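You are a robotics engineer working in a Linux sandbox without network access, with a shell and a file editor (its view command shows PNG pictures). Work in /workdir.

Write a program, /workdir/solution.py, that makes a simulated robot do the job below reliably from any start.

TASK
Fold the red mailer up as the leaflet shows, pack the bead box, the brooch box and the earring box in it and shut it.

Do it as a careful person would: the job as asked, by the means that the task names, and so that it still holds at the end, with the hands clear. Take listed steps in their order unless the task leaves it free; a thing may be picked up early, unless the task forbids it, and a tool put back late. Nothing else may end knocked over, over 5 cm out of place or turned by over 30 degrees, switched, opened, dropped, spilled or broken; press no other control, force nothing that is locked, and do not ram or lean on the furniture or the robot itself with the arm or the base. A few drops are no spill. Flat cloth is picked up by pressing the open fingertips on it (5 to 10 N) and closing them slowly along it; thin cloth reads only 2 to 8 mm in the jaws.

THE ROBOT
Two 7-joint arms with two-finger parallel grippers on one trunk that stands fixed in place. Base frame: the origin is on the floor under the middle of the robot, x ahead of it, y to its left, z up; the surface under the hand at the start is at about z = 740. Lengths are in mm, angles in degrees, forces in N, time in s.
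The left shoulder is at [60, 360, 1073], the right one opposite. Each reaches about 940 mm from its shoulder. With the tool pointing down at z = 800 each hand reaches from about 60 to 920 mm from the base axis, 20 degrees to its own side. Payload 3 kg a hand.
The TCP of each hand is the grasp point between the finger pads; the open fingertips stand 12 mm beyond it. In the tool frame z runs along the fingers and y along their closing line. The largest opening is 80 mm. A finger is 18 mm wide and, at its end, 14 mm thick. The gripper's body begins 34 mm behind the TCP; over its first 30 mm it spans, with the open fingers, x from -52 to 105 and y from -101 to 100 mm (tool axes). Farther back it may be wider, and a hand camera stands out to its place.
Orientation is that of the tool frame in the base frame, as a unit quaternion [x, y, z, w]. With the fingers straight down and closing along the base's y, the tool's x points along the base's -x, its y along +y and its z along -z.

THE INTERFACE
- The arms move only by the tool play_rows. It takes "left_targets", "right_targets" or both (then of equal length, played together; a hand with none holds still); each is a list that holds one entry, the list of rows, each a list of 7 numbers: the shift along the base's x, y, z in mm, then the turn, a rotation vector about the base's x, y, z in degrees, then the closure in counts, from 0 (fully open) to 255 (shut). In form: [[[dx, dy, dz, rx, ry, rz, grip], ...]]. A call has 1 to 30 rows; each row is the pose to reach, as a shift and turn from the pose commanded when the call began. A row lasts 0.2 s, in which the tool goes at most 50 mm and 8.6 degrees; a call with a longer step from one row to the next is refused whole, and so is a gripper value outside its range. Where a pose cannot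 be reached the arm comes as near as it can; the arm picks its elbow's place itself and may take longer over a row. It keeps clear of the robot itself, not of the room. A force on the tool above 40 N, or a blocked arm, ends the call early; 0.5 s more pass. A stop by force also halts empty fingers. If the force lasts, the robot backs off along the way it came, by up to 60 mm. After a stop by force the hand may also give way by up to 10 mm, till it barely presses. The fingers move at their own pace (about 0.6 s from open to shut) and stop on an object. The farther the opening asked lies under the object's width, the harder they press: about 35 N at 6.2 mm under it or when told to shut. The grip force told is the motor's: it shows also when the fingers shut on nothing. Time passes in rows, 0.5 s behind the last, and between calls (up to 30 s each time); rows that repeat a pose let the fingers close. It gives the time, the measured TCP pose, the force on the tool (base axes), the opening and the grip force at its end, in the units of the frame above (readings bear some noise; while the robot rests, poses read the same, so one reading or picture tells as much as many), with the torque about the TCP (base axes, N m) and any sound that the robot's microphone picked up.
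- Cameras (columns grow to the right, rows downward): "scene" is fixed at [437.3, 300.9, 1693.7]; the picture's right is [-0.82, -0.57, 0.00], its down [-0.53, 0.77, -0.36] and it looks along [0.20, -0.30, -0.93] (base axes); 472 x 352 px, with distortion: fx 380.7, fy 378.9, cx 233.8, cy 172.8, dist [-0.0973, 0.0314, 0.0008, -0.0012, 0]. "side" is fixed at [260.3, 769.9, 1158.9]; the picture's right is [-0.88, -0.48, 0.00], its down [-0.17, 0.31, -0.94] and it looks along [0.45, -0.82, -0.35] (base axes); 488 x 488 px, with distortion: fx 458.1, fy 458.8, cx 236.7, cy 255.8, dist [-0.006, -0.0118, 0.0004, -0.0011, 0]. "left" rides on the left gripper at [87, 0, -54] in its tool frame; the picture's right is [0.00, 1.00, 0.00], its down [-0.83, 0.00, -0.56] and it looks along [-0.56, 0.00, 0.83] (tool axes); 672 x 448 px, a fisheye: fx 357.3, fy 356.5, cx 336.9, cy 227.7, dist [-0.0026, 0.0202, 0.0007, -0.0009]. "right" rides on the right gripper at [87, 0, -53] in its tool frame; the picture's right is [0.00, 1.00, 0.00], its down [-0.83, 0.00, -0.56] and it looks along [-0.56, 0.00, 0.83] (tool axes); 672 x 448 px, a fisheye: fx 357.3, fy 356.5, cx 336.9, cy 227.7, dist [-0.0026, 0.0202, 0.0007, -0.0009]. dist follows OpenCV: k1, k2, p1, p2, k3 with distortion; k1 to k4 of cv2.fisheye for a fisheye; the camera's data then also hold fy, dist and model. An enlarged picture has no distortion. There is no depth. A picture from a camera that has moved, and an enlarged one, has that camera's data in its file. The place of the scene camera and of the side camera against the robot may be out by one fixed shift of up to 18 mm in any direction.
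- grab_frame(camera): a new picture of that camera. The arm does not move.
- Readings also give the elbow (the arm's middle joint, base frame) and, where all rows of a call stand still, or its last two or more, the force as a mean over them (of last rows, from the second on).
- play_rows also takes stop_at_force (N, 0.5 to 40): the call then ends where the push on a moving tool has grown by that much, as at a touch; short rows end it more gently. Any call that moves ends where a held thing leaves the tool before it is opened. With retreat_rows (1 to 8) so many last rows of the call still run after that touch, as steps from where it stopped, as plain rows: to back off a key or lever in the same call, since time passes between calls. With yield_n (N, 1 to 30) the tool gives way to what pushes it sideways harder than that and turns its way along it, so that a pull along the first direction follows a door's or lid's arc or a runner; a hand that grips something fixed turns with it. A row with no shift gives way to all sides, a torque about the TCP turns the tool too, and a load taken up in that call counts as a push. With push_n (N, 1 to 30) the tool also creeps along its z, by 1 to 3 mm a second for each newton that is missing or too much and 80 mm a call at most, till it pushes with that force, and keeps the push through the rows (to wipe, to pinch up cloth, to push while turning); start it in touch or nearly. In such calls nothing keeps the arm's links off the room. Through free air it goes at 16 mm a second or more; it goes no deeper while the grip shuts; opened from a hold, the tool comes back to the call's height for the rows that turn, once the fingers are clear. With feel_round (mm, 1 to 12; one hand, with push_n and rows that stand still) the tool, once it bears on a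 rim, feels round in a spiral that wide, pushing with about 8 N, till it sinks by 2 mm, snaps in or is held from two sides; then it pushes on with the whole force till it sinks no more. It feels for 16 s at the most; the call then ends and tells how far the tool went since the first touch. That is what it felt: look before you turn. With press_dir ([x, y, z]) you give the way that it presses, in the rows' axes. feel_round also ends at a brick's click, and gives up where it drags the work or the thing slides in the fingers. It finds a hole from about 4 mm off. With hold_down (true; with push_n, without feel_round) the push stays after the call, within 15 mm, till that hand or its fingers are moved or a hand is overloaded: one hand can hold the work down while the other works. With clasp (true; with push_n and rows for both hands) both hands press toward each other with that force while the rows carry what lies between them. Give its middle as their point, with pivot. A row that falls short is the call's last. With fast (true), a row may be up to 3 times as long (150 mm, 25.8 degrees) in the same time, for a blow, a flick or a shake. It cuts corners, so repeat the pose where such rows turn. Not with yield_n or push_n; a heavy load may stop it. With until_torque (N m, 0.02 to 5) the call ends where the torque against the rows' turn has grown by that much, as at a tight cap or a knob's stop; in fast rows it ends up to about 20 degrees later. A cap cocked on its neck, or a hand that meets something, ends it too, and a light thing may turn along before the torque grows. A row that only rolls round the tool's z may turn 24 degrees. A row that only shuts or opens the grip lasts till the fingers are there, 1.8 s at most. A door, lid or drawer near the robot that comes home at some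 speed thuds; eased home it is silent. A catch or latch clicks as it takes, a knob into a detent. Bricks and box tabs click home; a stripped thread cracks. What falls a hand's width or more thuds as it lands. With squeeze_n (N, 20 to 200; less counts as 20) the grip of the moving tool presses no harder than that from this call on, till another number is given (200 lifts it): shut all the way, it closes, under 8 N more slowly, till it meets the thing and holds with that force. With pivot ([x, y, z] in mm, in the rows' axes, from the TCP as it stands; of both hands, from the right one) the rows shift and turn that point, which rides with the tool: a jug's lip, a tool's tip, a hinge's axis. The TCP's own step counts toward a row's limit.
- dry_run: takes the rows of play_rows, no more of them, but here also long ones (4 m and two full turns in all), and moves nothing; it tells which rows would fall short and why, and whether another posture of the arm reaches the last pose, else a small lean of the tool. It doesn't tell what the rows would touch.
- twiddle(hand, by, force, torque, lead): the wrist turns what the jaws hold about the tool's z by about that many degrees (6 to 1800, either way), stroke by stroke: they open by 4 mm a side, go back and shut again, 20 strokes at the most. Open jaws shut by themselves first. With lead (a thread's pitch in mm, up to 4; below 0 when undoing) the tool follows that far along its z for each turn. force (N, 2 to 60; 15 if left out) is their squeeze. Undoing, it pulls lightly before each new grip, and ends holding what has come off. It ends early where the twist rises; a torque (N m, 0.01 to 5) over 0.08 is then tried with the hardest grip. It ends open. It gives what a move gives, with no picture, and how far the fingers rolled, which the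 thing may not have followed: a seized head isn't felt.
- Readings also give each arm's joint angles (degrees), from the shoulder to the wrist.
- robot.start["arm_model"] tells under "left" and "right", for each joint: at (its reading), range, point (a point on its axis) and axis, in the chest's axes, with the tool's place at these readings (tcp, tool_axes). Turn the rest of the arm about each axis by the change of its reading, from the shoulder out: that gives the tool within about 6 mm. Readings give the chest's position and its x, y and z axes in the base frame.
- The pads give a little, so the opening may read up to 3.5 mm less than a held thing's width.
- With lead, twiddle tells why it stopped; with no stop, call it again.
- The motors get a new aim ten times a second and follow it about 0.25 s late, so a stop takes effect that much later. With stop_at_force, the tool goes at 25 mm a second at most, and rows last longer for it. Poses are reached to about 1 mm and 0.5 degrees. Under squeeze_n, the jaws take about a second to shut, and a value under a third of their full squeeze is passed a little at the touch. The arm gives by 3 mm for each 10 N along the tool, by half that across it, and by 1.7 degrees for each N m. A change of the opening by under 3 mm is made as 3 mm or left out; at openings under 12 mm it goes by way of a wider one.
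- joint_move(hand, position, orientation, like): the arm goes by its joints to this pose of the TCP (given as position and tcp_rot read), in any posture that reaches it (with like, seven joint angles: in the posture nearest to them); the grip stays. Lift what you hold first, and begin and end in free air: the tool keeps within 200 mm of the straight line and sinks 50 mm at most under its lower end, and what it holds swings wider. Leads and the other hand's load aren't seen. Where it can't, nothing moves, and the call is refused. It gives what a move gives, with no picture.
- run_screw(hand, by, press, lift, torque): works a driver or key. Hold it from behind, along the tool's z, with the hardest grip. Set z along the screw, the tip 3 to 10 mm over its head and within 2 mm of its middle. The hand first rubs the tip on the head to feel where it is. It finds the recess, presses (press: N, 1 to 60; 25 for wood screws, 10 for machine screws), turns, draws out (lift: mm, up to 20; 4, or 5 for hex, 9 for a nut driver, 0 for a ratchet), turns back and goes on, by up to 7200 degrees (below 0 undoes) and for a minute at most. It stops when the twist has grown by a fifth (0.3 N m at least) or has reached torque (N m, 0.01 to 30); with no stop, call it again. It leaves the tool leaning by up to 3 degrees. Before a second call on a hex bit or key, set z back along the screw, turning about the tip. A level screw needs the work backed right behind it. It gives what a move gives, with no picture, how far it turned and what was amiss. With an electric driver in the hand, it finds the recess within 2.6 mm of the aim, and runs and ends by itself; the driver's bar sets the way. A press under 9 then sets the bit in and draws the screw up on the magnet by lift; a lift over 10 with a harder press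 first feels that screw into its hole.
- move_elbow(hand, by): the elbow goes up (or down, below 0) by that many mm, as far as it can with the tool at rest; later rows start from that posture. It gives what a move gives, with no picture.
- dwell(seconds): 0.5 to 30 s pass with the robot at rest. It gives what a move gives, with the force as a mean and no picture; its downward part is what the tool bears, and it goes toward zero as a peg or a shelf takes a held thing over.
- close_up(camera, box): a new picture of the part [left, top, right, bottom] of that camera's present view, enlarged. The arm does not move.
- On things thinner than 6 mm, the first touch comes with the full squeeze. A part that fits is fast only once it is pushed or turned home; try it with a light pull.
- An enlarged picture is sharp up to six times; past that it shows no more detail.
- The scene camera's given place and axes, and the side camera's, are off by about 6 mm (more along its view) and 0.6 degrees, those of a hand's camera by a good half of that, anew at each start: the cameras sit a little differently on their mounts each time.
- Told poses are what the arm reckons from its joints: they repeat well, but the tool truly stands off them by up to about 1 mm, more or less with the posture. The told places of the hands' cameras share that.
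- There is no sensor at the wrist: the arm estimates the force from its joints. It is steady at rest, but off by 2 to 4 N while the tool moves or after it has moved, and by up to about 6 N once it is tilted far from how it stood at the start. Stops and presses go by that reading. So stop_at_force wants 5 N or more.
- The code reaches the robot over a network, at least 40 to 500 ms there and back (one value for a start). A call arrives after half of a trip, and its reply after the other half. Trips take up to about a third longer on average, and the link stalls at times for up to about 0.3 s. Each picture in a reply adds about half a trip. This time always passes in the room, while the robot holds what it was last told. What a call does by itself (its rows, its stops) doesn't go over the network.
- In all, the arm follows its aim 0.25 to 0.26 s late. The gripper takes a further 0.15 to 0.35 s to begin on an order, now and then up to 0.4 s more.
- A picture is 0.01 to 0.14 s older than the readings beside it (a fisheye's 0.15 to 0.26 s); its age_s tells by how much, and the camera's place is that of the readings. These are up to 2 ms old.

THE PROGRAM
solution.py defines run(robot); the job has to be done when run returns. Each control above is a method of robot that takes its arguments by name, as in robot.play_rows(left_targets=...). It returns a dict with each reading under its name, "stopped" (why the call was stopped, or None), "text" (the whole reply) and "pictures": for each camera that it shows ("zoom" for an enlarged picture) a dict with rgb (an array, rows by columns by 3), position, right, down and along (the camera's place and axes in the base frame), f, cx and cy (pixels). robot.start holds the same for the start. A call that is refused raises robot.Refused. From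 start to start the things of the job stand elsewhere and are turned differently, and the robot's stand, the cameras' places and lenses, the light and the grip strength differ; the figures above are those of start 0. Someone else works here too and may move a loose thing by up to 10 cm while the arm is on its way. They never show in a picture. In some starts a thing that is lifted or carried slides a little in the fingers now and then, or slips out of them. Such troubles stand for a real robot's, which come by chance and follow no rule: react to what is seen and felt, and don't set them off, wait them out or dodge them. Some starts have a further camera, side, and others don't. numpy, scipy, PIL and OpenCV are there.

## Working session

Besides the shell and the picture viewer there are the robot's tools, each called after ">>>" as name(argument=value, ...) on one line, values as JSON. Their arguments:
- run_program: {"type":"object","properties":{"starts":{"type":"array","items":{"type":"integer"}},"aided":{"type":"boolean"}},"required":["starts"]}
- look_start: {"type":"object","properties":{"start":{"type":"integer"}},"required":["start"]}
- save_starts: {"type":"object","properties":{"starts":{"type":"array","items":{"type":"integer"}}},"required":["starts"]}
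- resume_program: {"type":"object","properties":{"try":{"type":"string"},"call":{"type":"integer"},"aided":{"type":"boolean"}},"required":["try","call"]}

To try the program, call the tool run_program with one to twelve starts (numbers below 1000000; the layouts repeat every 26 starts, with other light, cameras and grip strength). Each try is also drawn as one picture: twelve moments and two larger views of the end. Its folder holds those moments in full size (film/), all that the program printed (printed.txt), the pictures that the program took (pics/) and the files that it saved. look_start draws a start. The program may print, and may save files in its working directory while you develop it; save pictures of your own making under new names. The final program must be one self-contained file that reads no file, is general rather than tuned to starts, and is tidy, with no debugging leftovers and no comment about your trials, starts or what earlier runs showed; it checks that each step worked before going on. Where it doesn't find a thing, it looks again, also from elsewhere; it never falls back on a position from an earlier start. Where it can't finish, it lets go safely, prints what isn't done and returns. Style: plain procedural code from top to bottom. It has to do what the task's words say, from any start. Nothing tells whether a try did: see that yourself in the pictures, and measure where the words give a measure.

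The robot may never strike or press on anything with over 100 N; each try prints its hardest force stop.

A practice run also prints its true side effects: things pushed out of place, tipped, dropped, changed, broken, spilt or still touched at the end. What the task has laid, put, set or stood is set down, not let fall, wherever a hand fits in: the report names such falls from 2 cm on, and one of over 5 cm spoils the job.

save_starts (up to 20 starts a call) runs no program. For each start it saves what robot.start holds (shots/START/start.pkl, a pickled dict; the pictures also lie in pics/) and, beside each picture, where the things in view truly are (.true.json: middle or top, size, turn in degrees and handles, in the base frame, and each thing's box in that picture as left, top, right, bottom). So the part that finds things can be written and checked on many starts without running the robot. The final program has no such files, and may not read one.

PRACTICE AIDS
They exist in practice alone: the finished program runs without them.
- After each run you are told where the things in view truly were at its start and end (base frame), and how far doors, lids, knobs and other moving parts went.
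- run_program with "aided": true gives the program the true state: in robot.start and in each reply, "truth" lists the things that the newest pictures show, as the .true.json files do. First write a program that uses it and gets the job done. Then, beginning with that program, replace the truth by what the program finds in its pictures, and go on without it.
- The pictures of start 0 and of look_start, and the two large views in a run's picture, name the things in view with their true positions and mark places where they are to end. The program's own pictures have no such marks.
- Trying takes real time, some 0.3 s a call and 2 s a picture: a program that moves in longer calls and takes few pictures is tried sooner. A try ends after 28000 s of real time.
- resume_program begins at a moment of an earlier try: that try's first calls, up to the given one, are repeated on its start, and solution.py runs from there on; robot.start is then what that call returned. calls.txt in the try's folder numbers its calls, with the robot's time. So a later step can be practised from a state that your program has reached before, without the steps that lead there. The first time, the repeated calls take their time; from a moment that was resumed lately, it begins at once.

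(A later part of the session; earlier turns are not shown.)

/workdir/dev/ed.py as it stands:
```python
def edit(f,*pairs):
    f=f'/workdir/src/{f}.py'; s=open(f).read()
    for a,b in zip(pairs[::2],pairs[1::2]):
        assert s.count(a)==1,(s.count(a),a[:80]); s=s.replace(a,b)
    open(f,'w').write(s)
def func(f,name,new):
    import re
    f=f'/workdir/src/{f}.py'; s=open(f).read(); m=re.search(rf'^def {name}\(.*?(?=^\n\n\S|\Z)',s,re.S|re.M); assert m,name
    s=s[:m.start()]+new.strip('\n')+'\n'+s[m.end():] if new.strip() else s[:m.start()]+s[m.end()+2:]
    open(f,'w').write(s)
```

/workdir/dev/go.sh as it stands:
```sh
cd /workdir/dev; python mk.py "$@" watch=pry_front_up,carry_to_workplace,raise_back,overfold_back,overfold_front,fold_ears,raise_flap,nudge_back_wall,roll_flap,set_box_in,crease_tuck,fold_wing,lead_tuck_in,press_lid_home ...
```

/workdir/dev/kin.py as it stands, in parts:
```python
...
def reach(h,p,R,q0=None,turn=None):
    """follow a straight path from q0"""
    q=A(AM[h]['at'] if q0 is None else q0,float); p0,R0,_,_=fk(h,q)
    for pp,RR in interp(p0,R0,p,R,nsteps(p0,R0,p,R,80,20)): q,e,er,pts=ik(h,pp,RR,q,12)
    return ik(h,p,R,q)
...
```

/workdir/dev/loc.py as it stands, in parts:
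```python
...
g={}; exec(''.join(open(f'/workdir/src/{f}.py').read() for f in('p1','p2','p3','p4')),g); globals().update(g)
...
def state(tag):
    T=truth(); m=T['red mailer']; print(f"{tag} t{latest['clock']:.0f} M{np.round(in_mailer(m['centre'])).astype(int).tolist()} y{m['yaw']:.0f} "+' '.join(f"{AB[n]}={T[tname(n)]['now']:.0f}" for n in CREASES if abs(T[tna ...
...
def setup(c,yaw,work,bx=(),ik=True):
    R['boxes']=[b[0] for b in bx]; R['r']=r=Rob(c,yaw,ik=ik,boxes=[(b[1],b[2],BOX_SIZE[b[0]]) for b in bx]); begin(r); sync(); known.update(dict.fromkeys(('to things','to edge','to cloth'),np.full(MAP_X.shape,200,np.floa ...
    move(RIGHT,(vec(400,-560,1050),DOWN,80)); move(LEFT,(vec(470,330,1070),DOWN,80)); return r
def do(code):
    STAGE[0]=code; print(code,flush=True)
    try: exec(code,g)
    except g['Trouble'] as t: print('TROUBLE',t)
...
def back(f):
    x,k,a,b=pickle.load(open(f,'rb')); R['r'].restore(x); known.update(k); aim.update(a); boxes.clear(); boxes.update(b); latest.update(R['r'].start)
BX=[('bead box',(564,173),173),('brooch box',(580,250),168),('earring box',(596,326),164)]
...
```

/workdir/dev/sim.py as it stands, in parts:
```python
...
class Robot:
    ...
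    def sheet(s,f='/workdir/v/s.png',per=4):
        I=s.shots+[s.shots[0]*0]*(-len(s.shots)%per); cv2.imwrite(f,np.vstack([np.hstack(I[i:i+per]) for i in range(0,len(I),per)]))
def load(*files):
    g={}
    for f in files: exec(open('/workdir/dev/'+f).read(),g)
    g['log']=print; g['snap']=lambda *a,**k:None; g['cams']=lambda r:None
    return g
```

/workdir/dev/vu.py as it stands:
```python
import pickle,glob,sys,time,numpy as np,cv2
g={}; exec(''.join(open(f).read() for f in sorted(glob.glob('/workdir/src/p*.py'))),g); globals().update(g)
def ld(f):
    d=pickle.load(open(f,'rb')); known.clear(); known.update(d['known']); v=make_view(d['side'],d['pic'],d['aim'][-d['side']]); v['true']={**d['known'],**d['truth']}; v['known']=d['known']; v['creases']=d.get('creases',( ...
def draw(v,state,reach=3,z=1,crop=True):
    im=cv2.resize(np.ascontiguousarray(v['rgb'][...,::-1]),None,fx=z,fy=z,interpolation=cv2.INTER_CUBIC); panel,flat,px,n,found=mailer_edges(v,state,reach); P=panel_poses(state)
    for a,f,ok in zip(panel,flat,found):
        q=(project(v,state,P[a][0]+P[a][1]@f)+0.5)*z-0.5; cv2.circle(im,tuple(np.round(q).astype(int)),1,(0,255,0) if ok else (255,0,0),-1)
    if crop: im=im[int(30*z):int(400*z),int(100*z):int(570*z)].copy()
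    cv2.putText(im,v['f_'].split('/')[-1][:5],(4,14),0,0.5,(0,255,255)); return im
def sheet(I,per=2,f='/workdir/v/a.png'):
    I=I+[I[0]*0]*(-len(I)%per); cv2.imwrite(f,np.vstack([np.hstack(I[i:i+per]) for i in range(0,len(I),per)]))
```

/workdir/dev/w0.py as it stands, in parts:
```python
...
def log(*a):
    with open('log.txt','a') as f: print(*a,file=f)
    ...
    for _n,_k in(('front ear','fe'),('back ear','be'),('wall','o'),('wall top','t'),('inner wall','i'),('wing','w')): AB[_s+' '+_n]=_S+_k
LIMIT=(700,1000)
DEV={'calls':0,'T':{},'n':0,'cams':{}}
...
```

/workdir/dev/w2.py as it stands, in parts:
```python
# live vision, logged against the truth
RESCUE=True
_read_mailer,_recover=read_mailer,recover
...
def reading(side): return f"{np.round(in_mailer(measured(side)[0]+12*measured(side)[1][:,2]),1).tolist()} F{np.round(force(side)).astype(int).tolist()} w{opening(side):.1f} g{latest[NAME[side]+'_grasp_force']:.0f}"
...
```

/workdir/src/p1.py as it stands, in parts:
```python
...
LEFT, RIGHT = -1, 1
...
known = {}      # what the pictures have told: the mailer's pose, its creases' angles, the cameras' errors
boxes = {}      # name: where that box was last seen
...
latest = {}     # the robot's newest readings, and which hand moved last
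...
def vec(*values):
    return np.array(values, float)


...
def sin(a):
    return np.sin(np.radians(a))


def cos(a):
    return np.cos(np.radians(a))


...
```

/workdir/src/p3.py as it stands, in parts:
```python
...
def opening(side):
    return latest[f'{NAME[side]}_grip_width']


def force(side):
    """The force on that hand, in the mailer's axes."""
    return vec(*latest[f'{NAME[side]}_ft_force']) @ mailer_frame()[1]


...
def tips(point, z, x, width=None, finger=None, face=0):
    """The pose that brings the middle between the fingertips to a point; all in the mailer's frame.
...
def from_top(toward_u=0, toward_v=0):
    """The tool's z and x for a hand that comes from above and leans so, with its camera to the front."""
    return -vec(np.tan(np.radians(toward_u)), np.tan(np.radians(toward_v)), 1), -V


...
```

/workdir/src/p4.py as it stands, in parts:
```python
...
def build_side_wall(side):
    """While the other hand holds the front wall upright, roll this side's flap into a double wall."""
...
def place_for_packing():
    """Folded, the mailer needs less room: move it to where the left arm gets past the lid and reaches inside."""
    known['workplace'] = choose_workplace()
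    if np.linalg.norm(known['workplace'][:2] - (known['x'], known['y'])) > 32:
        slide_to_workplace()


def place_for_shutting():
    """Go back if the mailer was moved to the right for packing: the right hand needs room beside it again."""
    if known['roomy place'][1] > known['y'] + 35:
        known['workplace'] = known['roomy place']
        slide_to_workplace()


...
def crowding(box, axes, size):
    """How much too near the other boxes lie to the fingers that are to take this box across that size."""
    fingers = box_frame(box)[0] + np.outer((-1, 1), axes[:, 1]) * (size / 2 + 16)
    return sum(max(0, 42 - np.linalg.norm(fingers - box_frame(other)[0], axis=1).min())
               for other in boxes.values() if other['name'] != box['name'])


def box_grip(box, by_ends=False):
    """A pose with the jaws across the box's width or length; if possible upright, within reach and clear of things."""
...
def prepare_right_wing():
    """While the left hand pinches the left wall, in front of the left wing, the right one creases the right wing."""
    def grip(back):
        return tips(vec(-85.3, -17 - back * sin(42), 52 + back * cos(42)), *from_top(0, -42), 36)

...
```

```bash
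cd /workdir/dev; ls -la st*.pkl; cat > l12.py <<'E'
from loc import *
r=setup((593,-130),-87,(570,-180,-95),BX); back('st9.pkl'); known['roomy place']=known['workplace']; state('start')
fw=g['fold_wing']
def fold_wing(s):
    print(' L',opening(LEFT),force(LEFT).round(),np.round(latest.get('left_joint angles',0))); fw(s); state(' wing')
g['fold_wing']=fold_wing
do('prepare_right_wing()'); state('after'); r.sheet(per=6)
E
cat > l13.py <<'E'
from loc import *
r=setup((593,-130),-87,(570,-180,-95),BX); back('st3.pkl'); state('start')
do('build_side_wall(RIGHT)'); state('after')
E
export OMP_NUM_THREADS=1; (timeout 100 python l12.py > o1.txt 2>&1 & timeout 100 python l13.py > o2.txt 2>&1; wait); cut -c1-220 o1.txt o2.txt
```

```text
-rw-r--r-- 1 agent agent 544245 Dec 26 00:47 st1.pkl
-rw-r--r-- 1 agent agent 543955 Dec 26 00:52 st10.pkl
-rw-r--r-- 1 agent agent 544271 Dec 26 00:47 st2.pkl
-rw-r--r-- 1 agent agent 544271 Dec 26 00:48 st3.pkl
-rw-r--r-- 1 agent agent 544264 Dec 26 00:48 st4.pkl
-rw-r--r-- 1 agent agent 544277 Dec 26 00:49 st5.pkl
-rw-r--r-- 1 agent agent 544182 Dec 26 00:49 st6.pkl
-rw-r--r-- 1 agent agent 544070 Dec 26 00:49 st7.pkl
-rw-r--r-- 1 agent agent 543955 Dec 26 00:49 st8.pkl
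-rw-r--r-- 1 agent agent 543955 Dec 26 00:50 st9.pkl
-rw-r--r-- 1 agent agent 543972 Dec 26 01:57 st9b.pkl
-rw-r--r-- 1 agent agent 543929 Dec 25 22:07 st_failed.pkl
-rw-r--r-- 1 agent agent 543946 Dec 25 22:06 st_shut.pkl
start t4 M[0, 0, 1] y-88 F=88 B=85 tuck=42 Lfe=89 Lbe=89 Lo=90 Lt=90 Li=90 Lw=89 Rfe=89 Rbe=89 Ro=90 Rt=90 Ri=90
prepare_right_wing()
   ! travel prepare_right_wing IK {'left': (0, 4, [52, 33, -6, 112, -80, 28, 117], 1025)}
   ! prepare_right_wing <module> IK {'left': (0, 2, [62, 41, -20, 107, -74, 19, 117], 991)}
  look lid t12 M[0, 0, 1] y-88 F=88 B=85 tuck=42 Lfe=89 Lbe=89 Lo=90 Lt=91 Li=90 Lw=89 Rfe=89 Rbe=89 Ro=90 Rt=90 Ri=90
 L 9.645163350606612 [-0.  1.  7.] 0
 wing t42 M[0, 0, 1] y-88 F=87 B=84 tuck=42 Lfe=89 Lbe=89 Lo=90 Lt=91 Li=90 Lw=89 Rfe=89 Rbe=89 Ro=90 Rt=90 Ri=90 Rw=91
  look right wing t50 M[0, 0, 1] y-88 F=87 B=84 tuck=42 Lfe=89 Lbe=89 Lo=90 Lt=91 Li=90 Lw=89 Rfe=89 Rbe=89 Ro=90 Rt=90 Ri=90 Rw=91
after t54 M[0, 0, 1] y-88 F=87 B=84 tuck=42 Lfe=89 Lbe=89 Lo=90 Lt=90 Li=90 Lw=89 Rfe=89 Rbe=89 Ro=90 Rt=90 Ri=90 Rw=91
Traceback (most recent call last):
  File "/workdir/dev/l12.py", line 7, in <module>
    do('prepare_right_wing()'); state('after'); r.sheet(per=6)
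                                                ~~~~~~~^^^^^^^
  File "/workdir/dev/sim.py", line 165, in sheet
    I=s.shots+[s.shots[0]*0]*(-len(s.shots)%per); cv2.imwrite(f,np.vstack([np.hstack(I[i:i+per]) for i in range(0,len(I),per)]))
               ~~~~~~~^^^
IndexError: list index out of range
start t4 M[0, 0, 1] y-96 F=83 B=84 Lfe=77 Lbe=75 Rfe=77 Rbe=75
build_side_wall(RIGHT)
  look  t10 M[0, 0, 1] y-96 F=83 B=84 Lfe=77 Lbe=75 Rfe=77 Rbe=75
  look right wall t44 M[1, 0, 3] y-96 F=90 B=83 Lfe=77 Lbe=75 Rfe=85 Rbe=79 Ro=47
   ! roll_flap build_side_wall hands near 13 ('blk', 'body')
   ! roll_flap build_side_wall hands near 13 ('blk', 'body')
   ! astride squeeze_wall hands near 12 ('blk', 'body')
   ! astride squeeze_wall hands near 19 ('blk', 'body')
   ! astride squeeze_wall click right hands near 23 ('blk', 'body')
   ! astride squeeze_wall hands near 24 ('blk', 'body')
   ! astride squeeze_wall hands near 24 ('blk', 'body')
   ! astride squeeze_wall hands near 24 ('blk', 'body')
   ! jaws let_go hands near 25 ('blk', 'body')
   ! astride seat_tab hit {'right wall top/right body': 14.0}
  look right wall t93 M[0, 1, 1] y-97 F=85 B=87 Lfe=77 Lbe=75 Rfe=89 Rbe=89 Ro=90 Rt=90 Ri=90
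after t93 M[0, 0, 1] y-97 F=85 B=87 Lfe=77 Lbe=75 Rfe=89 Rbe=89 Ro=90 Rt=90 Ri=90
```

```bash
cd /workdir/dev; cat kin.py | head -60; grep -n "IK" -B8 -A3 sim.py | head -70; python - <<'E'
import pickle
d=pickle.load(open('/workdir/shots/0/start.pkl','rb')); print([j['range'] for j in d['arm_model']['left']['joints']] if 'joints' in d['arm_model']['left'] else d['arm_model']['left'])
E
```

```text
from lib0 import *
_S=pickle.load(open('/workdir/shots/0/start.pkl','rb')); AM=_S['arm_model']; CH=A([0,0,1073.])
def _rod(a,t):
    K=A([[0,-a[2],a[1]],[a[2],0,-a[0]],[-a[1],a[0],0]]); return np.eye(3)+np.sin(t)*K+(1-np.cos(t))*K@K
def fk(h,q):
    m=AM[h]; R=np.eye(3); t=CH.copy(); pts=[];ax=[]
    for i in range(7):
        a=unit(m['axis'][i]); p=A(m['point'][i]); pts.append(R@p+t); ax.append(R@a)
        Ri=_rod(a,np.radians(q[i]-m['at'][i])); t=t+R@(p-Ri@p); R=R@Ri
    return R@A(m['tcp'])+t,R@A(m['tool_axes']).T,A(pts),A(ax)
def ik(h,p,R,q0=None,it=60):
    m=AM[h]; lim=A(m['range']); q=A(m['at'] if q0 is None else q0,float).copy(); mid=lim.mean(1); half=(lim[:,1]-lim[:,0])/2
    for k in range(it):
        p1,R1,pts,ax=fk(h,q)
        e=np.r_[(p-p1)/300,Rot.from_matrix(R@R1.T).as_rotvec()]
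        J=np.vstack([np.cross(ax,p1-pts).T/300,ax.T])
        n=np.linalg.norm(e); e=e*min(1,0.3/(n+1e-9))
        Ji=J.T@np.linalg.inv(J@J.T+1e-3*np.eye(6))
        s=(q-mid)/half; g=-0.15*s**7-0.01*s*A([1,0,1,0,1,0,0])
        dq=Ji@e+(np.eye(7)-Ji@J)@g*(k<it-8)
        q=np.clip(q+np.degrees(dq),lim[:,0]+2,lim[:,1]-2)
        if n<1e-3 and k>6: break
    p1,R1,pts,ax=fk(h,q)
    return q,np.linalg.norm(p-p1),np.degrees(Rot.from_matrix(R@R1.T).magnitude()),pts
def reach(h,p,R,q0=None,turn=None):
    """follow a straight path from q0"""
    q=A(AM[h]['at'] if q0 is None else q0,float); p0,R0,_,_=fk(h,q)
    for pp,RR in interp(p0,R0,p,R,nsteps(p0,R0,p,R,80,20)): q,e,er,pts=ik(h,pp,RR,q,12)
    return ik(h,p,R,q)
def show(tag,h,p,R,q0=None):
    q,e,er,pts=reach(h,p,R,q0)
    print(f"{tag:22s}{h[0]} q{np.round(q).astype(int).tolist()} err {e:.0f}/{er:.0f} elbow{np.round(pts[3]).astype(int).tolist()} wrist{np.round(pts[5]).astype(int).tolist()}")
    return q
if __name__=='__main__':
    p,R,pts,ax=fk('right',[-1.6,63.7,30.4,72.3,-15.6,85.0,-154.3]); print(p,Rot.from_matrix(R).as_quat(),pts[3])
    show('t','right',p,R,[10,20,4,110,0,56,-100])
    def pose(pos,az,tilt,cam_up=True):
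        d=A([np.cos(np.radians(az)),np.sin(np.radians(az)),0]); z=d*np.sin(np.radians(tilt))+A([0,0,-np.cos(np.radians(tilt))])
        return A(pos,float),frame(z,(d+[0,0,1e-3]) if cam_up else -d)
    for pos in([520,-200,790],[620,-250,790]):
      for az in(0,45,90,135,180,-45,-90):
        q=None
        # turn first while upright
        for a in np.linspace(180,az if az<=180 else az,6): q=reach('right',*pose(pos,a,1),q)[0]
        for t in (45,70): q=show(f'{pos[0]} az{az} t{t} camup','right',*pose(pos,az,t),q)
    for pos in([520,-100,790],[620,-170,790]):
      for az in(0,-45,-90,-135):
        q=None
        for a in np.linspace(-180,az,6): q=reach('left',*pose(pos,a,1),q)[0]
        for t in (20,45,70): q=show(f'{pos[0]} az{az} t{t} camup','left',*pose(pos,az,t),q)
131-                for h in rows:
132-                    a=ad[h]; s.m.qpos_spring[a:a+3]=(old[h][0]+t*(s.cmd[h][0]-old[h][0]))/1000; s.m.qpos_spring[a+3:a+7]=qs[h][int(round(t*40))-1]
133-            s.run(0.2,f); near=min(near,s.gap()) if i%2==0 else near
134-            for h in s.cmd:
135-                if np.linalg.norm(s.force(h))>45: stop=f'force {h} row {i} {np.round(s.force(h))}'
136-            if stop:
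137-                for h in s.cmd: s.cmd[h]=(s.d.body(h).xpos*1000,s.cmd[h][1]); s.aim(h,*s.cmd[h])
138-                break
139:        if bad: s.notes.append(f'IK {bad}')
140-        if near[0]<0.03: s.notes.append(f'hands near {near[0]*1000:.0f} {near[1:]}')
141-        s.run(0.5); return s.reply(stop)
142-    def dwell(s,seconds): s.run(seconds); return s.reply()
{'at': [2.01, -6.08, 3.61, 138.36, 0.52, 47.74, 5.29], 'range': [[-164.0, 164.0], [-99.0, 99.0], [-164.0, 164.0], [6.0, 174.0], [-164.0, 164.0], [-33.0, 179.0], [-209.0, 119.0]], 'point': [[60.0, 360.0, 0.0], [60.0, 360.0, 0.0], [26.5, 361.2, 314.2], [108.2, 353.1, 322.9], [446.3, 321.3, 125.6], [446.3, 321.3, 125.6], [533.8, 313.2, 18.6]], 'axis': [[0.0, 0.0, -1.0], [0.0351, 0.9994, 0.0], [0.1059, -0.0037, -0.9944], [0.0976, 0.9952, 0.0067], [-0.7367, 0.0677, 0.6729], [0.0914, 0.9958, -0.0001], [0.0004, 0.0001, 1.0]], 'slides': [False, False, False, False, False, False, False], 'tcp': [533.8, 313.2, -81.4], 'tool_axes': [[-1.0, -0.0008, 0.0004], [-0.0008, 1.0, -0.0001], [-0.0004, -0.0001, -1.0]]}
```

```bash
cd /workdir/dev; cat > q11.py <<'E'
import kin,numpy as np
from vu import *
for place in((565,-185,-95),(620,-175,-95),(555,-90,-98),(570,-205,-92)):
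    known.update(zip(('x','y','yaw'),place),z=740.)
    p,R,_=tips(vec(-260,-20,200),*from_top()); q0=kin.reach('left',p,R)[0]
    for th,v in((42,-17),(34,-25),(30,-27),(26,-29)):
        o=[]; q=q0
        for b in (70,0):
            p,R,_=tips(vec(-85.3,v-b*sin(th),52+b*cos(th)),*from_top(0,-th)); q,e,er,pts=kin.reach('left',p,R,q); o.append((np.round(q).astype(int).tolist(),round(er)))
        print(place,th,o)
E
timeout 60 python q11.py; grep -h "limit\|reach" ../runs/036_*/log.txt | cut -c1-230 | sort | uniq | head -20
```

```text
(565, -185, -95) 42 [([85, 36, -41, 119, -69, 9, 116], 0), ([86, 53, -47, 113, -43, -2, 100], 0)]
(565, -185, -95) 34 [([60, 28, -16, 119, -63, 17, 102], 0), ([65, 41, -24, 111, -56, 9, 99], 0)]
(565, -185, -95) 30 [([54, 28, -10, 119, -55, 18, 92], 0), ([58, 40, -16, 111, -51, 12, 90], 0)]
(565, -185, -95) 26 [([49, 27, -4, 118, -47, 21, 83], 0), ([51, 39, -9, 111, -45, 15, 83], 0)]
(620, -175, -95) 42 [([77, 40, -40, 114, -64, 6, 109], 0), ([75, 54, -42, 106, -43, -1, 95], 0)]
(620, -175, -95) 34 [([60, 33, -20, 114, -53, 13, 90], 0), ([60, 45, -24, 105, -45, 8, 85], 0)]
(620, -175, -95) 30 [([52, 32, -12, 113, -46, 16, 81], 0), ([53, 43, -15, 105, -42, 12, 79], 0)]
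(620, -175, -95) 26 [([47, 31, -6, 112, -40, 20, 73], 0), ([47, 43, -9, 104, -38, 15, 72], 0)]
(555, -90, -98) 42 [([-27, 48, 68, 134, -120, 56, 116], 0), ([-26, 66, 66, 125, -131, 62, 109], 0)]
(555, -90, -98) 34 [([57, 21, -22, 130, -87, 9, 115], 0), ([6, 36, 30, 121, -106, 28, 117], 0)]
(555, -90, -98) 30 [([52, 20, -18, 131, -71, 9, 99], 0), ([60, 35, -28, 122, -71, -1, 103], 0)]
(555, -90, -98) 26 [([45, 19, -10, 132, -58, 11, 84], 0), ([50, 33, -18, 124, -59, 3, 87], 0)]
(570, -205, -92) 42 [([73, 34, -26, 115, -70, 19, 117], 0), ([79, 49, -38, 107, -54, 8, 109], 0)]
(570, -205, -92) 34 [([59, 30, -12, 115, -59, 22, 101], 0), ([64, 42, -21, 107, -52, 14, 98], 0)]
(570, -205, -92) 30 [([54, 30, -7, 114, -52, 23, 93], 0), ([58, 41, -14, 107, -48, 17, 91], 0)]
(570, -205, -92) 26 [([49, 30, -2, 114, -45, 25, 85], 0), ([52, 40, -8, 107, -43, 19, 84], 0)]
  ! c138 t349 travel<photograph left hand out of reach, approached as far as the arm can: row 21 (row 21: the arm would meet the other arm; short by 9.0 mm and 10.0 degrees)
  ! c139 t350 travel<photograph left hand out of reach, approached as far as the arm can: row 1 (row 1: the arm would meet the other arm; short by 6.0 mm and 6.0 degrees)
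  ! c140 t351 travel<photograph left hand out of reach, approached as far as the arm can: row 1 (row 1: the arm would meet the other arm; short by 6.0 mm and 6.0 degrees)
  ! c141 t352 travel<photograph left hand out of reach, approached as far as the arm can: row 1 (row 1: the arm would meet the other arm; short by 6.0 mm and 6.0 degrees)
  ! c142 t353 travel<photograph left hand out of reach, approached as far as the arm can: row 1 (row 1: the arm would meet the other arm; short by 6.0 mm and 6.0 degrees)
  ! c159 t408 travel<photograph left hand out of reach, approached as far as the arm can: row 24 (row 24: the arm would meet the other arm; short by 4.0 mm and 5.0 degrees)
  ! c160 t409 travel<photograph left hand out of reach, approached as far as the arm can: row 1 (row 1: the arm would meet the other arm; short by 5.0 mm and 6.0 degrees)
  ! c161 t410 travel<photograph left hand out of reach, approached as far as the arm can: row 1 (row 1: the arm would meet the other arm; short by 5.0 mm and 6.0 degrees)
  ! c162 t411 travel<photograph left hand out of reach, approached as far as the arm can: row 1 (row 1: the arm would meet the other arm; short by 5.0 mm and 6.0 degrees)
  ! c163 t412 travel<photograph left hand out of reach, approached as far as the arm can: row 1 (row 1: the arm would meet the other arm; short by 5.0 mm and 6.0 degrees)
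  ! c199 t487 let_go<build_side_wall left hand out of reach, approached as far as the arm can: row 2 (row 2: the arm would meet the other arm; short by 5.0 mm and 0.0 degrees)
  ! c200 t488 let_go<build_side_wall left hand out of reach, approached as far as the arm can: row 2 (row 2: the arm would meet the other arm; short by 5.0 mm and 0.0 degrees)
  ! c200 t490 hold_back_upright<build_side_wall left hand out of reach, approached as far as the arm can: row 9 (row 9: the arm would meet the other arm; short by 4.0 mm and 6.0 degrees)
  ! c200 t493 let_go<build_side_wall left hand out of reach, approached as far as the arm can: row 2 (row 2: the arm would meet the other arm; short by 5.0 mm and 0.0 degrees)
  ! c201 t491 hold_back_upright<build_side_wall left hand out of reach, approached as far as the arm can: row 1 (row 1: the arm would meet the other arm; short by 4.0 mm and 7.0 degrees)
  ! c201 t492 hold_back_upright<build_side_wall left hand out of reach, approached as far as the arm can: row 9 (row 9: the arm would meet the other arm; short by 6.0 mm and 9.0 degrees)
  ! c201 t496 hold_back_upright<build_side_wall left hand out of reach, approached as far as the arm can: row 9 (row 9: the arm would meet the other arm; short by 4.0 mm and 7.0 degrees)
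  ! c202 t492 hold_back_upright<build_side_wall left hand out of reach, approached as far as the arm can: row 1 (row 1: the arm would meet the other arm; short by 4.0 mm and 7.0 degrees)
  ! c202 t493 hold_back_upright<build_side_wall left hand out of reach, approached as far as the arm can: row 1 (row 1: the arm would meet the other arm; short by 4.0 mm and 6.0 degrees)
  ! c202 t497 hold_back_upright<build_side_wall left hand out of reach, approached as far as the arm can: row 1 (row 1: the arm would meet the other arm; short by 5.0 mm and 7.0 degrees)
```

```bash
cd /workdir/dev; python - <<'E'
from ed import *
edit('p4',"vec(-85.3, -17 - back * sin(42), 52 + back * cos(42)), *from_top(0, -42), 36)","vec(-85.3, -27.5 - back * sin(30), 52 + back * cos(30)), *from_top(0, -30), 36)")
E
sed -i 's/^RESCUE=True/RESCUE=False/' w2.py; sed -i 's/^LIMIT=(700,1000)/LIMIT=(800,1130)/' w0.py
cat >> w2.py <<'E'
_fw=fold_wing
def fold_wing(side):
    log('  wing hold',reading(-side)); _fw(side); log('  wing hold after',reading(-side))
E
sed -i 's/overfold_back,overfold_front,fold_ears,raise_flap,nudge_back_wall,/overfold_back,fold_ears,/' go.sh
cat ../src/p*.py > /tmp/all.py; python -m pyflakes /tmp/all.py; awk 'length>120' /tmp/all.py
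cat > q12.py <<'E'
from loc import *
r=setup((593,-130),-87,(570,-180,-95),BX); back('st5.pkl'); known['roomy place']=known['workplace']
boxes['bead box']['y']=boxes['brooch box']['y']-55
for n,b in boxes.items():
    p,a,w=box_grip(b); print(n,round(crowding(b,a,w-16),1),w,box_grip(b,True)[2])
do('place_for_packing()'); do('place_for_shutting()'); print(known['workplace'])
E
timeout 60 python q12.py; sh go.sh w2
```

```text
bead box 17.7 52.0 71.0
brooch box 0 62.0 62.0
earring box 0.2 56.0 56.0
place_for_packing()
place_for_shutting()
[ 565. -185.  -95.]
1425
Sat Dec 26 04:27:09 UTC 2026
python3.13: No module named pyflakes
```

```bash
cd /workdir/dev; cat > lint.py <<'E'
import sys,builtins,dis,types,re
s=open(sys.argv[1]).read(); code=compile(s,'s','exec'); g={}; exec(code,g)
used=set()
def walk(c):
    for i in dis.get_instructions(c):
        if i.opname in('LOAD_GLOBAL','LOAD_NAME'):
            used.add(i.argval)
            if i.argval not in g and not hasattr(builtins,i.argval): print('undefined',c.co_name,i.argval)
    loads={x for i in dis.get_instructions(c) if 'LOAD_FAST' in i.opname for x in (i.argval if isinstance(i.argval,tuple) else (i.argval,))}
    if c.co_name!='<module>':
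        for v in c.co_varnames:
            if v not in loads and v not in c.co_cellvars and v!='_' and not v.startswith('.'): print('unused local',c.co_name,v)
    for k in c.co_consts:
        if isinstance(k,types.CodeType): walk(k)
walk(code); print('unused globals',[n for n in g if n not in used and not n.startswith('__')])
E
python lint.py /tmp/all.py; python -c "
g={}; exec(open('/workdir/solution.py').read(),g); print('ok',g['LIMIT'],g['RESCUE'])"
```

```text
unused globals ['run']
ok (800, 1130) False
```

>>> run_program(starts=[134,136,139,141,146,149,150,132,142,148,152,135], aided=true)

```text
start 134: the program ran to its end; ended at 943 s after 425 calls; force stops 0; side effects: none; picture: runs/037_start134/film.png
truly, at the start (base frame, mm): red mailer middle [599.0, -128.0, 741.0], turned -107.0 degrees; bead box middle [586.0, 202.0, 754.0], turned 94.0 degrees; red mailer inside top [603.0, -129.0, 743.0], turned -107.0 degrees; brooch box middle [664.0, 200.0, 754.0], turned 89.0 degrees; earring box middle [742.0, 199.0, 754.0], turned 84.0 degrees; narrow plywood board middle [664.0, 200.0, 743.0], turned 89.0 degrees; red mailer right front ear middle [490.0, -207.0, 741.0], turned to -0.0 degrees (shut 90.0, open 0.0); red mailer right outer wall middle [565.0, -243.0, 741.0], turned to -0.0 degrees (shut 90.0, open 0.0); red mailer front wall middle [520.0, -104.0, 741.0], turned to 0.0 degrees (shut 90.0, open 0.0); red mailer right wall top middle [555.0, -276.0, 741.0], turned to -0.0 degrees (shut 90.0, open 0.0); red mailer right inner wall middle [545.0, -308.0, 741.0], turned to -0.0 degrees (shut 90.0, open 0.0); red mailer right back ear middle [646.0, -254.0, 741.0], turned to 0.0 degrees (shut 90.0, open 0.0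); red mailer left inner wall middle [653.0, 53.0, 741.0], turned to -0.0 degrees (shut 90.0, open 0.0); red mailer back wall middle [679.0, -151.0, 741.0], turned to -0.0 degrees (shut 90.0, open 0.0); red mailer left front ear middle [552.0, -1.0, 741.0], turned to -0.0 degrees (shut 90.0, open 0.0); red mailer left wall top middle [644.0, 21.0, 741.0], turned to -0.0 degrees (shut 90.0, open 0.0)
truly, at the end (base frame, mm): red mailer middle [578.0, -191.0, 741.0], turned -95.0 degrees; bead box middle [578.0, -144.0, 751.0], turned 174.0 degrees; red mailer inside top [582.0, -192.0, 743.0], turned -95.0 degrees; brooch box middle [569.0, -230.0, 751.0], turned 85.0 degrees; earring box middle [574.0, -184.0, 751.0], turned 175.0 degrees; red mailer right wall top middle [570.0, -276.0, 805.0], turned to 88.8 degrees (shut 90.0, open 0.0); red mailer left wall top middle [585.0, -106.0, 804.0], turned to 94.4 degrees (shut 90.0, open 0.0); red mailer right outer wall middle [570.0, -279.0, 773.0], turned to 89.6 degrees (shut 90.0, open 0.0); red mailer left outer wall middle [586.0, -103.0, 773.0], turned to 89.6 degrees (shut 90.0, open 0.0); red mailer right front ear middle [541.0, -273.0, 772.0], turned to 89.4 degrees (shut 90.0, open 0.0); red mailer right inner wall middle [570.0, -272.0, 774.0], turned to 90.5 degrees (shut 90.0, open 0.0); red mailer left front ear middle [556.0, -104.0, 772.0], turned to 89.4 degrees (shut 90.0, open 0.0); red mailer right lid wing middle [572.0, -265.0, 781.0], turned to 96.4 degrees (shut 90.0, open 0.0); red mailer left lid wing middle [585.0, -118.0, 781.0], turned to 97.5 degrees (shut 90.0, open 0.0); red mailer left inner wall middle [585.0, -110.0, 773.0], turned to 85.0 degrees (shut 90.0, open 0.0); red mailer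 right back ear middle [598.0, -279.0, 771.0], turned to 89.5 degrees (shut 90.0, open 0.0)
truly, parts that move: red mailer right front ear turns from 90 (shut) to 0 (open) degrees: -0 at the start, -9.7 to 128.3 on the way, 89.4 at the end; red mailer right outer wall turns from 90 (shut) to 0 (open) degrees: -0 at the start, -0 to 90.4 on the way, 89.6 at the end; red mailer front wall turns from 90 (shut) to 0 (open) degrees: 0 at the start, 0 to 141.2 on the way, 89.3 at the end; red mailer right wall top turns from 90 (shut) to 0 (open) degrees: -0 at the start, -0.6 to 90.9 on the way, 88.8 at the end; red mailer right inner wall turns from 90 (shut) to 0 (open) degrees: -0 at the start, -0.1 to 111.6 on the way, 90.5 at the end; red mailer right back ear turns from 90 (shut) to 0 (open) degrees: 0 at the start, -16.8 to 132.4 on the way, 89.5 at the end; red mailer left inner wall turns from 90 (shut) to 0 (open) degrees: -0 at the start, -0 to 109 on the way, 85 at the end; red mailer back wall turns from 90 (shut) to 0 (open) degrees: -0 at the start, -0 to 143.8 on the way, 91 at the end
The mailer is folded, packed and shut.

start 136: the program ran to its end; ended at 576 s after 276 calls; force stops 0; side effects: order box front is still touched; order box right inner is still touched; picture: runs/037_start136/film.png
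truly, at the start (base frame, mm): red mailer middle [557.0, -170.0, 741.0], turned -83.0 degrees; bead box middle [685.0, 223.0, 754.0], turned -76.0 degrees; red mailer inside top [561.0, -170.0, 743.0], turned -83.0 degrees; brooch box middle [608.0, 211.0, 754.0], turned -81.0 degrees; earring box middle [530.0, 199.0, 754.0], turned -86.0 degrees; red mailer front wall middle [475.0, -180.0, 741.0], turned to 0.0 degrees (shut 90.0, open 0.0); red mailer right front ear middle [489.0, -286.0, 741.0], turned to -0.0 degrees (shut 90.0, open 0.0); red mailer left front ear middle [464.0, -73.0, 741.0], turned to -0.0 degrees (shut 90.0, open 0.0); red mailer right outer wall middle [571.0, -289.0, 741.0], turned to -0.0 degrees (shut 90.0, open 0.0); narrow plywood board middle [608.0, 211.0, 743.0], turned -81.0 degrees; red mailer left outer wall middle [544.0, -51.0, 741.0], turned to -0.0 degrees (shut 90.0, open 0.0); red mailer back wall middle [640.0, -161.0, 741.0], turned to -0.0 degrees (shut 90.0, open 0.0); red mailer right wall top middle [575.0, -324.0, 741.0], turned to -0.0 degrees (shut 90.0, open 0.0); red mailer left wall top middle [540.0, -16.0, 741.0], turned to -0.0 degrees (shut 90.0, open 0.0); red mailer right back ear middle [651.0, -268.0, 741.0], turned to 0.0 degrees (shut 90.0, open 0.0); red mailer left back ear middle [626.0, -54.0, 741.0], turned to 0.0 degrees (shut 90.0, open 0.0)
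truly, at the end (base frame, mm): red mailer middle [576.0, -183.0, 742.0], turned -94.0 degrees; bead box middle [685.0, 223.0, 754.0], turned -76.0 degrees; red mailer inside top [580.0, -183.0, 743.0], turned -94.0 degrees; brooch box middle [608.0, 211.0, 754.0], turned -81.0 degrees; earring box middle [530.0, 199.0, 754.0], turned -86.0 degrees; red mailer right wall top middle [571.0, -269.0, 805.0], turned to 84.4 degrees (shut 90.0, open 0.0); red mailer right inner wall middle [573.0, -236.0, 798.0], turned to 20.5 degrees (shut 90.0, open 0.0); red mailer right front ear middle [542.0, -266.0, 772.0], turned to 89.4 degrees (shut 90.0, open 0.0); red mailer right outer wall middle [571.0, -272.0, 773.0], turned to 88.5 degrees (shut 90.0, open 0.0); red mailer left front ear middle [553.0, -93.0, 772.0], turned to 80.7 degrees (shut 90.0, open 0.0); red mailer right back ear middle [604.0, -270.0, 774.0], turned to 89.4 degrees (shut 90.0, open 0.0); red mailer front wall middle [525.0, -180.0, 773.0], turned to 90.2 degrees (shut 90.0, open 0.0); red mailer left outer wall middle [584.0, -63.0, 742.0], turned to 0.1 degrees (shut 90.0, open 0.0); red mailer left back ear middle [616.0, -95.0, 775.0], turned to 76.4 degrees (shut 90.0, open 0.0); red mailer right lid wing middle [636.0, -287.0, 853.0], turned to 0.5 degrees (shut 90.0, open 0.0); red mailer back wall middle [632.0, -187.0, 773.0], turned to 81.8 degrees (shut 90.0, open 0.0)
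truly, parts that move: red mailer front wall turns from 90 (shut) to 0 (open) degrees: 0 at the start, 0 to 141.2 on the way, 90.2 at the end; red mailer right front ear turns from 90 (shut) to 0 (open) degrees: -0 at the start, -9.8 to 133.6 on the way, 89.4 at the end; red mailer left front ear turns from 90 (shut) to 0 (open) degrees: -0 at the start, -9.8 to 137.1 on the way, 80.7 at the end; red mailer right outer wall turns from 90 (shut) to 0 (open) degrees: -0 at the start, -1.6 to 90.4 on the way, 88.5 at the end; red mailer left outer wall turns from 90 (shut) to 0 (open) degrees: -0 at the start, -1.1 to 5.8 on the way, 0.1 at the end; red mailer back wall turns from 90 (shut) to 0 (open) degrees: -0 at the start, -0 to 144.5 on the way, 81.8 at the end; red mailer right wall top turns from 90 (shut) to 0 (open) degrees: -0 at the start, -0.5 to 84.4 on the way, 84.4 at the end; red mailer left wall top turns from 90 (shut) to 0 (open) degrees: -0 at the start, -0.6 to 2.5 on the way, 0.9 at the end
Trouble: a pose is out of reach.
Trouble: a pose is out of reach.

start 139: the program ran to its end; ended at 1032 s after 431 calls; force stops 0; side effects: none; picture: runs/037_start139/film.png
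truly, at the start (base frame, mm): red mailer middle [593.0, -130.0, 741.0], turned -87.0 degrees; bead box middle [564.0, 173.0, 754.0], turned 173.0 degrees; red mailer inside top [597.0, -130.0, 743.0], turned -87.0 degrees; brooch box middle [580.0, 250.0, 754.0], turned 168.0 degrees; earring box middle [596.0, 326.0, 754.0], turned 164.0 degrees; narrow plywood board middle [580.0, 250.0, 743.0], turned 168.0 degrees; red mailer back wall middle [677.0, -126.0, 741.0], turned to -0.0 degrees (shut 90.0, open 0.0); red mailer front wall middle [511.0, -134.0, 741.0], turned to 0.0 degrees (shut 90.0, open 0.0); red mailer left outer wall middle [588.0, -11.0, 741.0], turned to -0.0 degrees (shut 90.0, open 0.0); red mailer right outer wall middle [599.0, -250.0, 741.0], turned to -0.0 degrees (shut 90.0, open 0.0); red mailer left back ear middle [670.0, -19.0, 741.0], turned to 0.0 degrees (shut 90.0, open 0.0); red mailer right back ear middle [680.0, -234.0, 741.0], turned to 0.0 degrees (shut 90.0, open 0.0); red mailer left front ear middle [507.0, -27.0, 741.0], turned to -0.0 degrees (shut 90.0, open 0.0); red mailer right front ear middle [517.0, -242.0, 741.0], turned to -0.0 degrees (shut 90.0, open 0.0); red mailer left wall top middle [586.0, 24.0, 741.0], turned to -0.0 degrees (shut 90.0, open 0.0); red mailer right wall top middle [601.0, -285.0, 741.0], turned to -0.0 degrees (shut 90.0, open 0.0)
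truly, at the end (base frame, mm): red mailer middle [578.0, -193.0, 741.0], turned -96.0 degrees; bead box middle [578.0, -147.0, 751.0], turned 174.0 degrees; red mailer inside top [582.0, -193.0, 743.0], turned -96.0 degrees; brooch box middle [570.0, -232.0, 751.0], turned 174.0 degrees; earring box middle [575.0, -185.0, 751.0], turned 174.0 degrees; red mailer right wall top middle [569.0, -278.0, 805.0], turned to 88.5 degrees (shut 90.0, open 0.0); red mailer left wall top middle [586.0, -108.0, 804.0], turned to 94.4 degrees (shut 90.0, open 0.0); red mailer left outer wall middle [587.0, -105.0, 773.0], turned to 89.6 degrees (shut 90.0, open 0.0); red mailer right outer wall middle [569.0, -281.0, 773.0], turned to 89.6 degrees (shut 90.0, open 0.0); red mailer left front ear middle [557.0, -105.0, 772.0], turned to 89.4 degrees (shut 90.0, open 0.0); red mailer right front ear middle [540.0, -275.0, 772.0], turned to 89.4 degrees (shut 90.0, open 0.0); red mailer left lid wing middle [586.0, -118.0, 781.0], turned to 95.0 degrees (shut 90.0, open 0.0); red mailer right lid wing middle [571.0, -267.0, 781.0], turned to 95.3 degrees (shut 90.0, open 0.0); red mailer right inner wall middle [569.0, -274.0, 774.0], turned to 90.8 degrees (shut 90.0, open 0.0); red mailer left inner wall middle [586.0, -112.0, 773.0], turned to 84.9 degrees (shut 90.0, open 0.0); red mailer right back ear middle [597.0, -280.0, 771.0], turned to 89.5 degrees (shut 90.0, open 0.0)
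truly, parts that move: red mailer back wall turns from 90 (shut) to 0 (open) degrees: -0 at the start, -0 to 143.7 on the way, 90.9 at the end; red mailer front wall turns from 90 (shut) to 0 (open) degrees: 0 at the start, 0 to 141 on the way, 89.4 at the end; red mailer left outer wall turns from 90 (shut) to 0 (open) degrees: -0 at the start, -0.4 to 90.4 on the way, 89.6 at the end; red mailer right outer wall turns from 90 (shut) to 0 (open) degrees: -0 at the start, -1.2 to 90.4 on the way, 89.6 at the end; red mailer left back ear turns from 90 (shut) to 0 (open) degrees: 0 at the start, -16.5 to 133.7 on the way, 89.5 at the end; red mailer right back ear turns from 90 (shut) to 0 (open) degrees: 0 at the start, -16.5 to 133.7 on the way, 89.5 at the end; red mailer left front ear turns from 90 (shut) to 0 (open) degrees: -0 at the start, -9.3 to 135.3 on the way, 89.4 at the end; red mailer right front ear turns from 90 (shut) to 0 (open) degrees: -0 at the start, -9.3 to 129 on the way, 89.4 at the end
The mailer is folded, packed and shut.

start 141: the program ran to its end; ended at 1000 s after 485 calls; force stops 0; side effects: none; picture: runs/037_start141/film.png
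truly, at the start (base frame, mm): red mailer middle [614.0, -186.0, 741.0], turned -75.0 degrees; bead box middle [735.0, 226.0, 754.0], turned -51.0 degrees; red mailer inside top [618.0, -184.0, 743.0], turned -75.0 degrees; brooch box middle [671.0, 181.0, 754.0], turned -55.0 degrees; earring box middle [606.0, 137.0, 754.0], turned -60.0 degrees; red mailer right front ear middle [563.0, -310.0, 741.0], turned to -0.0 degrees (shut 90.0, open 0.0); red mailer right outer wall middle [645.0, -301.0, 741.0], turned to -0.0 degrees (shut 90.0, open 0.0); red mailer front wall middle [534.0, -207.0, 741.0], turned to 0.0 degrees (shut 90.0, open 0.0); red mailer right wall top middle [654.0, -335.0, 741.0], turned to -0.0 degrees (shut 90.0, open 0.0); red mailer right inner wall middle [663.0, -368.0, 741.0], turned to -0.0 degrees (shut 90.0, open 0.0); red mailer right back ear middle [721.0, -268.0, 741.0], turned to 0.0 degrees (shut 90.0, open 0.0); red mailer back wall middle [695.0, -164.0, 741.0], turned to -0.0 degrees (shut 90.0, open 0.0); red mailer left front ear middle [508.0, -103.0, 741.0], turned to -0.0 degrees (shut 90.0, open 0.0); narrow plywood board middle [671.0, 181.0, 743.0], turned -55.0 degrees; red mailer left outer wall middle [583.0, -70.0, 741.0], turned to -0.0 degrees (shut 90.0, open 0.0); red mailer right lid wing middle [799.0, -240.0, 741.0], turned to 0.0 degrees (shut 90.0, open 0.0)
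truly, at the end (base frame, mm): red mailer middle [575.0, -207.0, 741.0], turned -93.0 degrees; bead box middle [572.0, -161.0, 751.0], turned -2.0 degrees; red mailer inside top [579.0, -207.0, 743.0], turned -93.0 degrees; brooch box middle [569.0, -248.0, 751.0], turned -93.0 degrees; earring box middle [571.0, -200.0, 751.0], turned -3.0 degrees; red mailer right wall top middle [570.0, -292.0, 805.0], turned to 88.1 degrees (shut 90.0, open 0.0); red mailer left wall top middle [579.0, -122.0, 804.0], turned to 94.3 degrees (shut 90.0, open 0.0); red mailer right outer wall middle [570.0, -295.0, 773.0], turned to 89.6 degrees (shut 90.0, open 0.0); red mailer right front ear middle [541.0, -290.0, 772.0], turned to 89.4 degrees (shut 90.0, open 0.0); red mailer left outer wall middle [579.0, -118.0, 773.0], turned to 89.6 degrees (shut 90.0, open 0.0); red mailer right inner wall middle [571.0, -288.0, 774.0], turned to 91.3 degrees (shut 90.0, open 0.0); red mailer right lid wing middle [572.0, -282.0, 781.0], turned to 94.6 degrees (shut 90.0, open 0.0); red mailer left front ear middle [550.0, -120.0, 772.0], turned to 89.4 degrees (shut 90.0, open 0.0); red mailer right back ear middle [599.0, -293.0, 771.0], turned to 89.5 degrees (shut 90.0, open 0.0); red mailer left lid wing middle [579.0, -132.0, 781.0], turned to 95.2 degrees (shut 90.0, open 0.0); red mailer left inner wall middle [578.0, -125.0, 773.0], turned to 85.1 degrees (shut 90.0, open 0.0)
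truly, parts that move: red mailer right front ear turns from 90 (shut) to 0 (open) degrees: -0 at the start, -8.4 to 132.5 on the way, 89.4 at the end; red mailer right outer wall turns from 90 (shut) to 0 (open) degrees: -0 at the start, -1.2 to 90.4 on the way, 89.6 at the end; red mailer front wall turns from 90 (shut) to 0 (open) degrees: 0 at the start, 0 to 140.5 on the way, 89.5 at the end; red mailer right wall top turns from 90 (shut) to 0 (open) degrees: -0 at the start, -0.6 to 90.9 on the way, 88.1 at the end; red mailer right inner wall turns from 90 (shut) to 0 (open) degrees: -0 at the start, -0 to 111.6 on the way, 91.3 at the end; red mailer right back ear turns from 90 (shut) to 0 (open) degrees: 0 at the start, -14.9 to 136.3 on the way, 89.5 at the end; red mailer back wall turns from 90 (shut) to 0 (open) degrees: -0 at the start, -0 to 143.3 on the way, 90.8 at the end; red mailer left front ear turns from 90 (shut) to 0 (open) degrees: -0 at the start, -8.4 to 136.7 on the way, 89.4 at the end
Trouble: the left wall did not lock.
The mailer is folded, packed and shut.

start 146: the program ran to its end; ended at 1101 s after 495 calls; force stops 0; side effects: none; picture: runs/037_start146/film.png
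truly, at the start (base frame, mm): red mailer middle [541.0, -120.0, 741.0], turned -103.0 degrees; bead box middle [716.0, 145.0, 754.0], turned -97.0 degrees; red mailer inside top [545.0, -120.0, 743.0], turned -103.0 degrees; brooch box middle [640.0, 160.0, 754.0], turned -102.0 degrees; earring box middle [563.0, 176.0, 754.0], turned -106.0 degrees; red mailer right back ear middle [597.0, -242.0, 741.0], turned to 0.0 degrees (shut 90.0, open 0.0); red mailer right outer wall middle [515.0, -237.0, 741.0], turned to -0.0 degrees (shut 90.0, open 0.0); red mailer right wall top middle [507.0, -271.0, 741.0], turned to -0.0 degrees (shut 90.0, open 0.0); red mailer right inner wall middle [500.0, -304.0, 741.0], turned to -0.0 degrees (shut 90.0, open 0.0); red mailer back wall middle [622.0, -138.0, 741.0], turned to -0.0 degrees (shut 90.0, open 0.0); red mailer right lid wing middle [680.0, -253.0, 741.0], turned to 0.0 degrees (shut 90.0, open 0.0); red mailer right front ear middle [438.0, -207.0, 741.0], turned to -0.0 degrees (shut 90.0, open 0.0); red mailer lid middle [702.0, -156.0, 741.0], turned to -0.0 degrees (shut 90.0, open 0.0); red mailer front wall middle [461.0, -101.0, 741.0], turned to -0.0 degrees (shut 90.0, open 0.0); red mailer left back ear middle [645.0, -33.0, 741.0], turned to 0.0 degrees (shut 90.0, open 0.0); narrow plywood board middle [640.0, 160.0, 743.0], turned -102.0 degrees
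truly, at the end (base frame, mm): red mailer middle [570.0, -189.0, 741.0], turned -95.0 degrees; bead box middle [571.0, -144.0, 751.0], turned -5.0 degrees; red mailer inside top [574.0, -190.0, 743.0], turned -95.0 degrees; brooch box middle [564.0, -228.0, 751.0], turned -95.0 degrees; earring box middle [567.0, -182.0, 751.0], turned 175.0 degrees; red mailer right wall top middle [563.0, -274.0, 805.0], turned to 88.2 degrees (shut 90.0, open 0.0); red mailer left wall top middle [577.0, -104.0, 804.0], turned to 94.6 degrees (shut 90.0, open 0.0); narrow plywood board middle [640.0, 160.0, 743.0], turned -102.0 degrees; red mailer left outer wall middle [578.0, -101.0, 773.0], turned to 89.6 degrees (shut 90.0, open 0.0); red mailer right outer wall middle [563.0, -277.0, 773.0], turned to 89.6 degrees (shut 90.0, open 0.0); red mailer left front ear middle [548.0, -102.0, 772.0], turned to 89.4 degrees (shut 90.0, open 0.0); red mailer right front ear middle [534.0, -272.0, 772.0], turned to 89.4 degrees (shut 90.0, open 0.0); red mailer left lid wing middle [577.0, -114.0, 781.0], turned to 93.7 degrees (shut 90.0, open 0.0); red mailer right lid wing middle [564.0, -264.0, 781.0], turned to 94.1 degrees (shut 90.0, open 0.0); red mailer right inner wall middle [563.0, -270.0, 774.0], turned to 91.1 degrees (shut 90.0, open 0.0); red mailer left inner wall middle [577.0, -108.0, 773.0], turned to 84.7 degrees (shut 90.0, open 0.0)
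truly, parts that move: red mailer right back ear turns from 90 (shut) to 0 (open) degrees: 0 at the start, -14.9 to 131.9 on the way, 89.4 at the end; red mailer right outer wall turns from 90 (shut) to 0 (open) degrees: -0 at the start, -0.8 to 90.4 on the way, 89.6 at the end; red mailer right wall top turns from 90 (shut) to 0 (open) degrees: -0 at the start, -0.6 to 90.9 on the way, 88.2 at the end; red mailer right inner wall turns from 90 (shut) to 0 (open) degrees: -0 at the start, -0 to 114.1 on the way, 91.1 at the end; red mailer back wall turns from 90 (shut) to 0 (open) degrees: -0 at the start, -0 to 143.3 on the way, 91.1 at the end; red mailer right lid wing turns from 90 (shut) to 0 (open) degrees: 0 at the start, -1.2 to 163.3 on the way, 94.1 at the end; red mailer right front ear turns from 90 (shut) to 0 (open) degrees: -0 at the start, -12 to 132.3 on the way, 89.4 at the end; red mailer lid turns from 90 (shut) to 0 (open) degrees: -0 at the start, -0.8 to 89.4 on the way, 89.4 at the end
Trouble: the left wall did not lock.
The mailer is folded, packed and shut.

start 149: the program ran to its end; ended at 1019 s after 416 calls; force stops 0; side effects: none; picture: runs/037_start149/film.png
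truly, at the start (base frame, mm): red mailer middle [600.0, -183.0, 741.0], turned -120.0 degrees; bead box middle [750.0, 87.0, 754.0], turned -98.0 degrees; red mailer inside top [603.0, -185.0, 743.0], turned -120.0 degrees; brooch box middle [674.0, 105.0, 754.0], turned -103.0 degrees; earring box middle [598.0, 122.0, 754.0], turned -108.0 degrees; red mailer right wall top middle [521.0, -316.0, 741.0], turned to -0.0 degrees (shut 90.0, open 0.0); red mailer right outer wall middle [539.0, -286.0, 741.0], turned to -0.0 degrees (shut 90.0, open 0.0); red mailer right inner wall middle [504.0, -346.0, 741.0], turned to -0.0 degrees (shut 90.0, open 0.0); red mailer right front ear middle [475.0, -234.0, 741.0], turned to -0.0 degrees (shut 90.0, open 0.0); red mailer right back ear middle [616.0, -317.0, 741.0], turned to 0.0 degrees (shut 90.0, open 0.0); red mailer front wall middle [529.0, -141.0, 741.0], turned to 0.0 degrees (shut 90.0, open 0.0); narrow plywood board middle [674.0, 105.0, 743.0], turned -103.0 degrees; red mailer back wall middle [672.0, -225.0, 741.0], turned to -0.0 degrees (shut 90.0, open 0.0); red mailer right lid wing middle [691.0, -353.0, 741.0], turned to 0.0 degrees (shut 90.0, open 0.0); yellow clay slug middle [608.0, 445.0, 752.0], turned -90.0 degrees; green clay slug middle [552.0, 445.0, 752.0], turned -90.0 degrees
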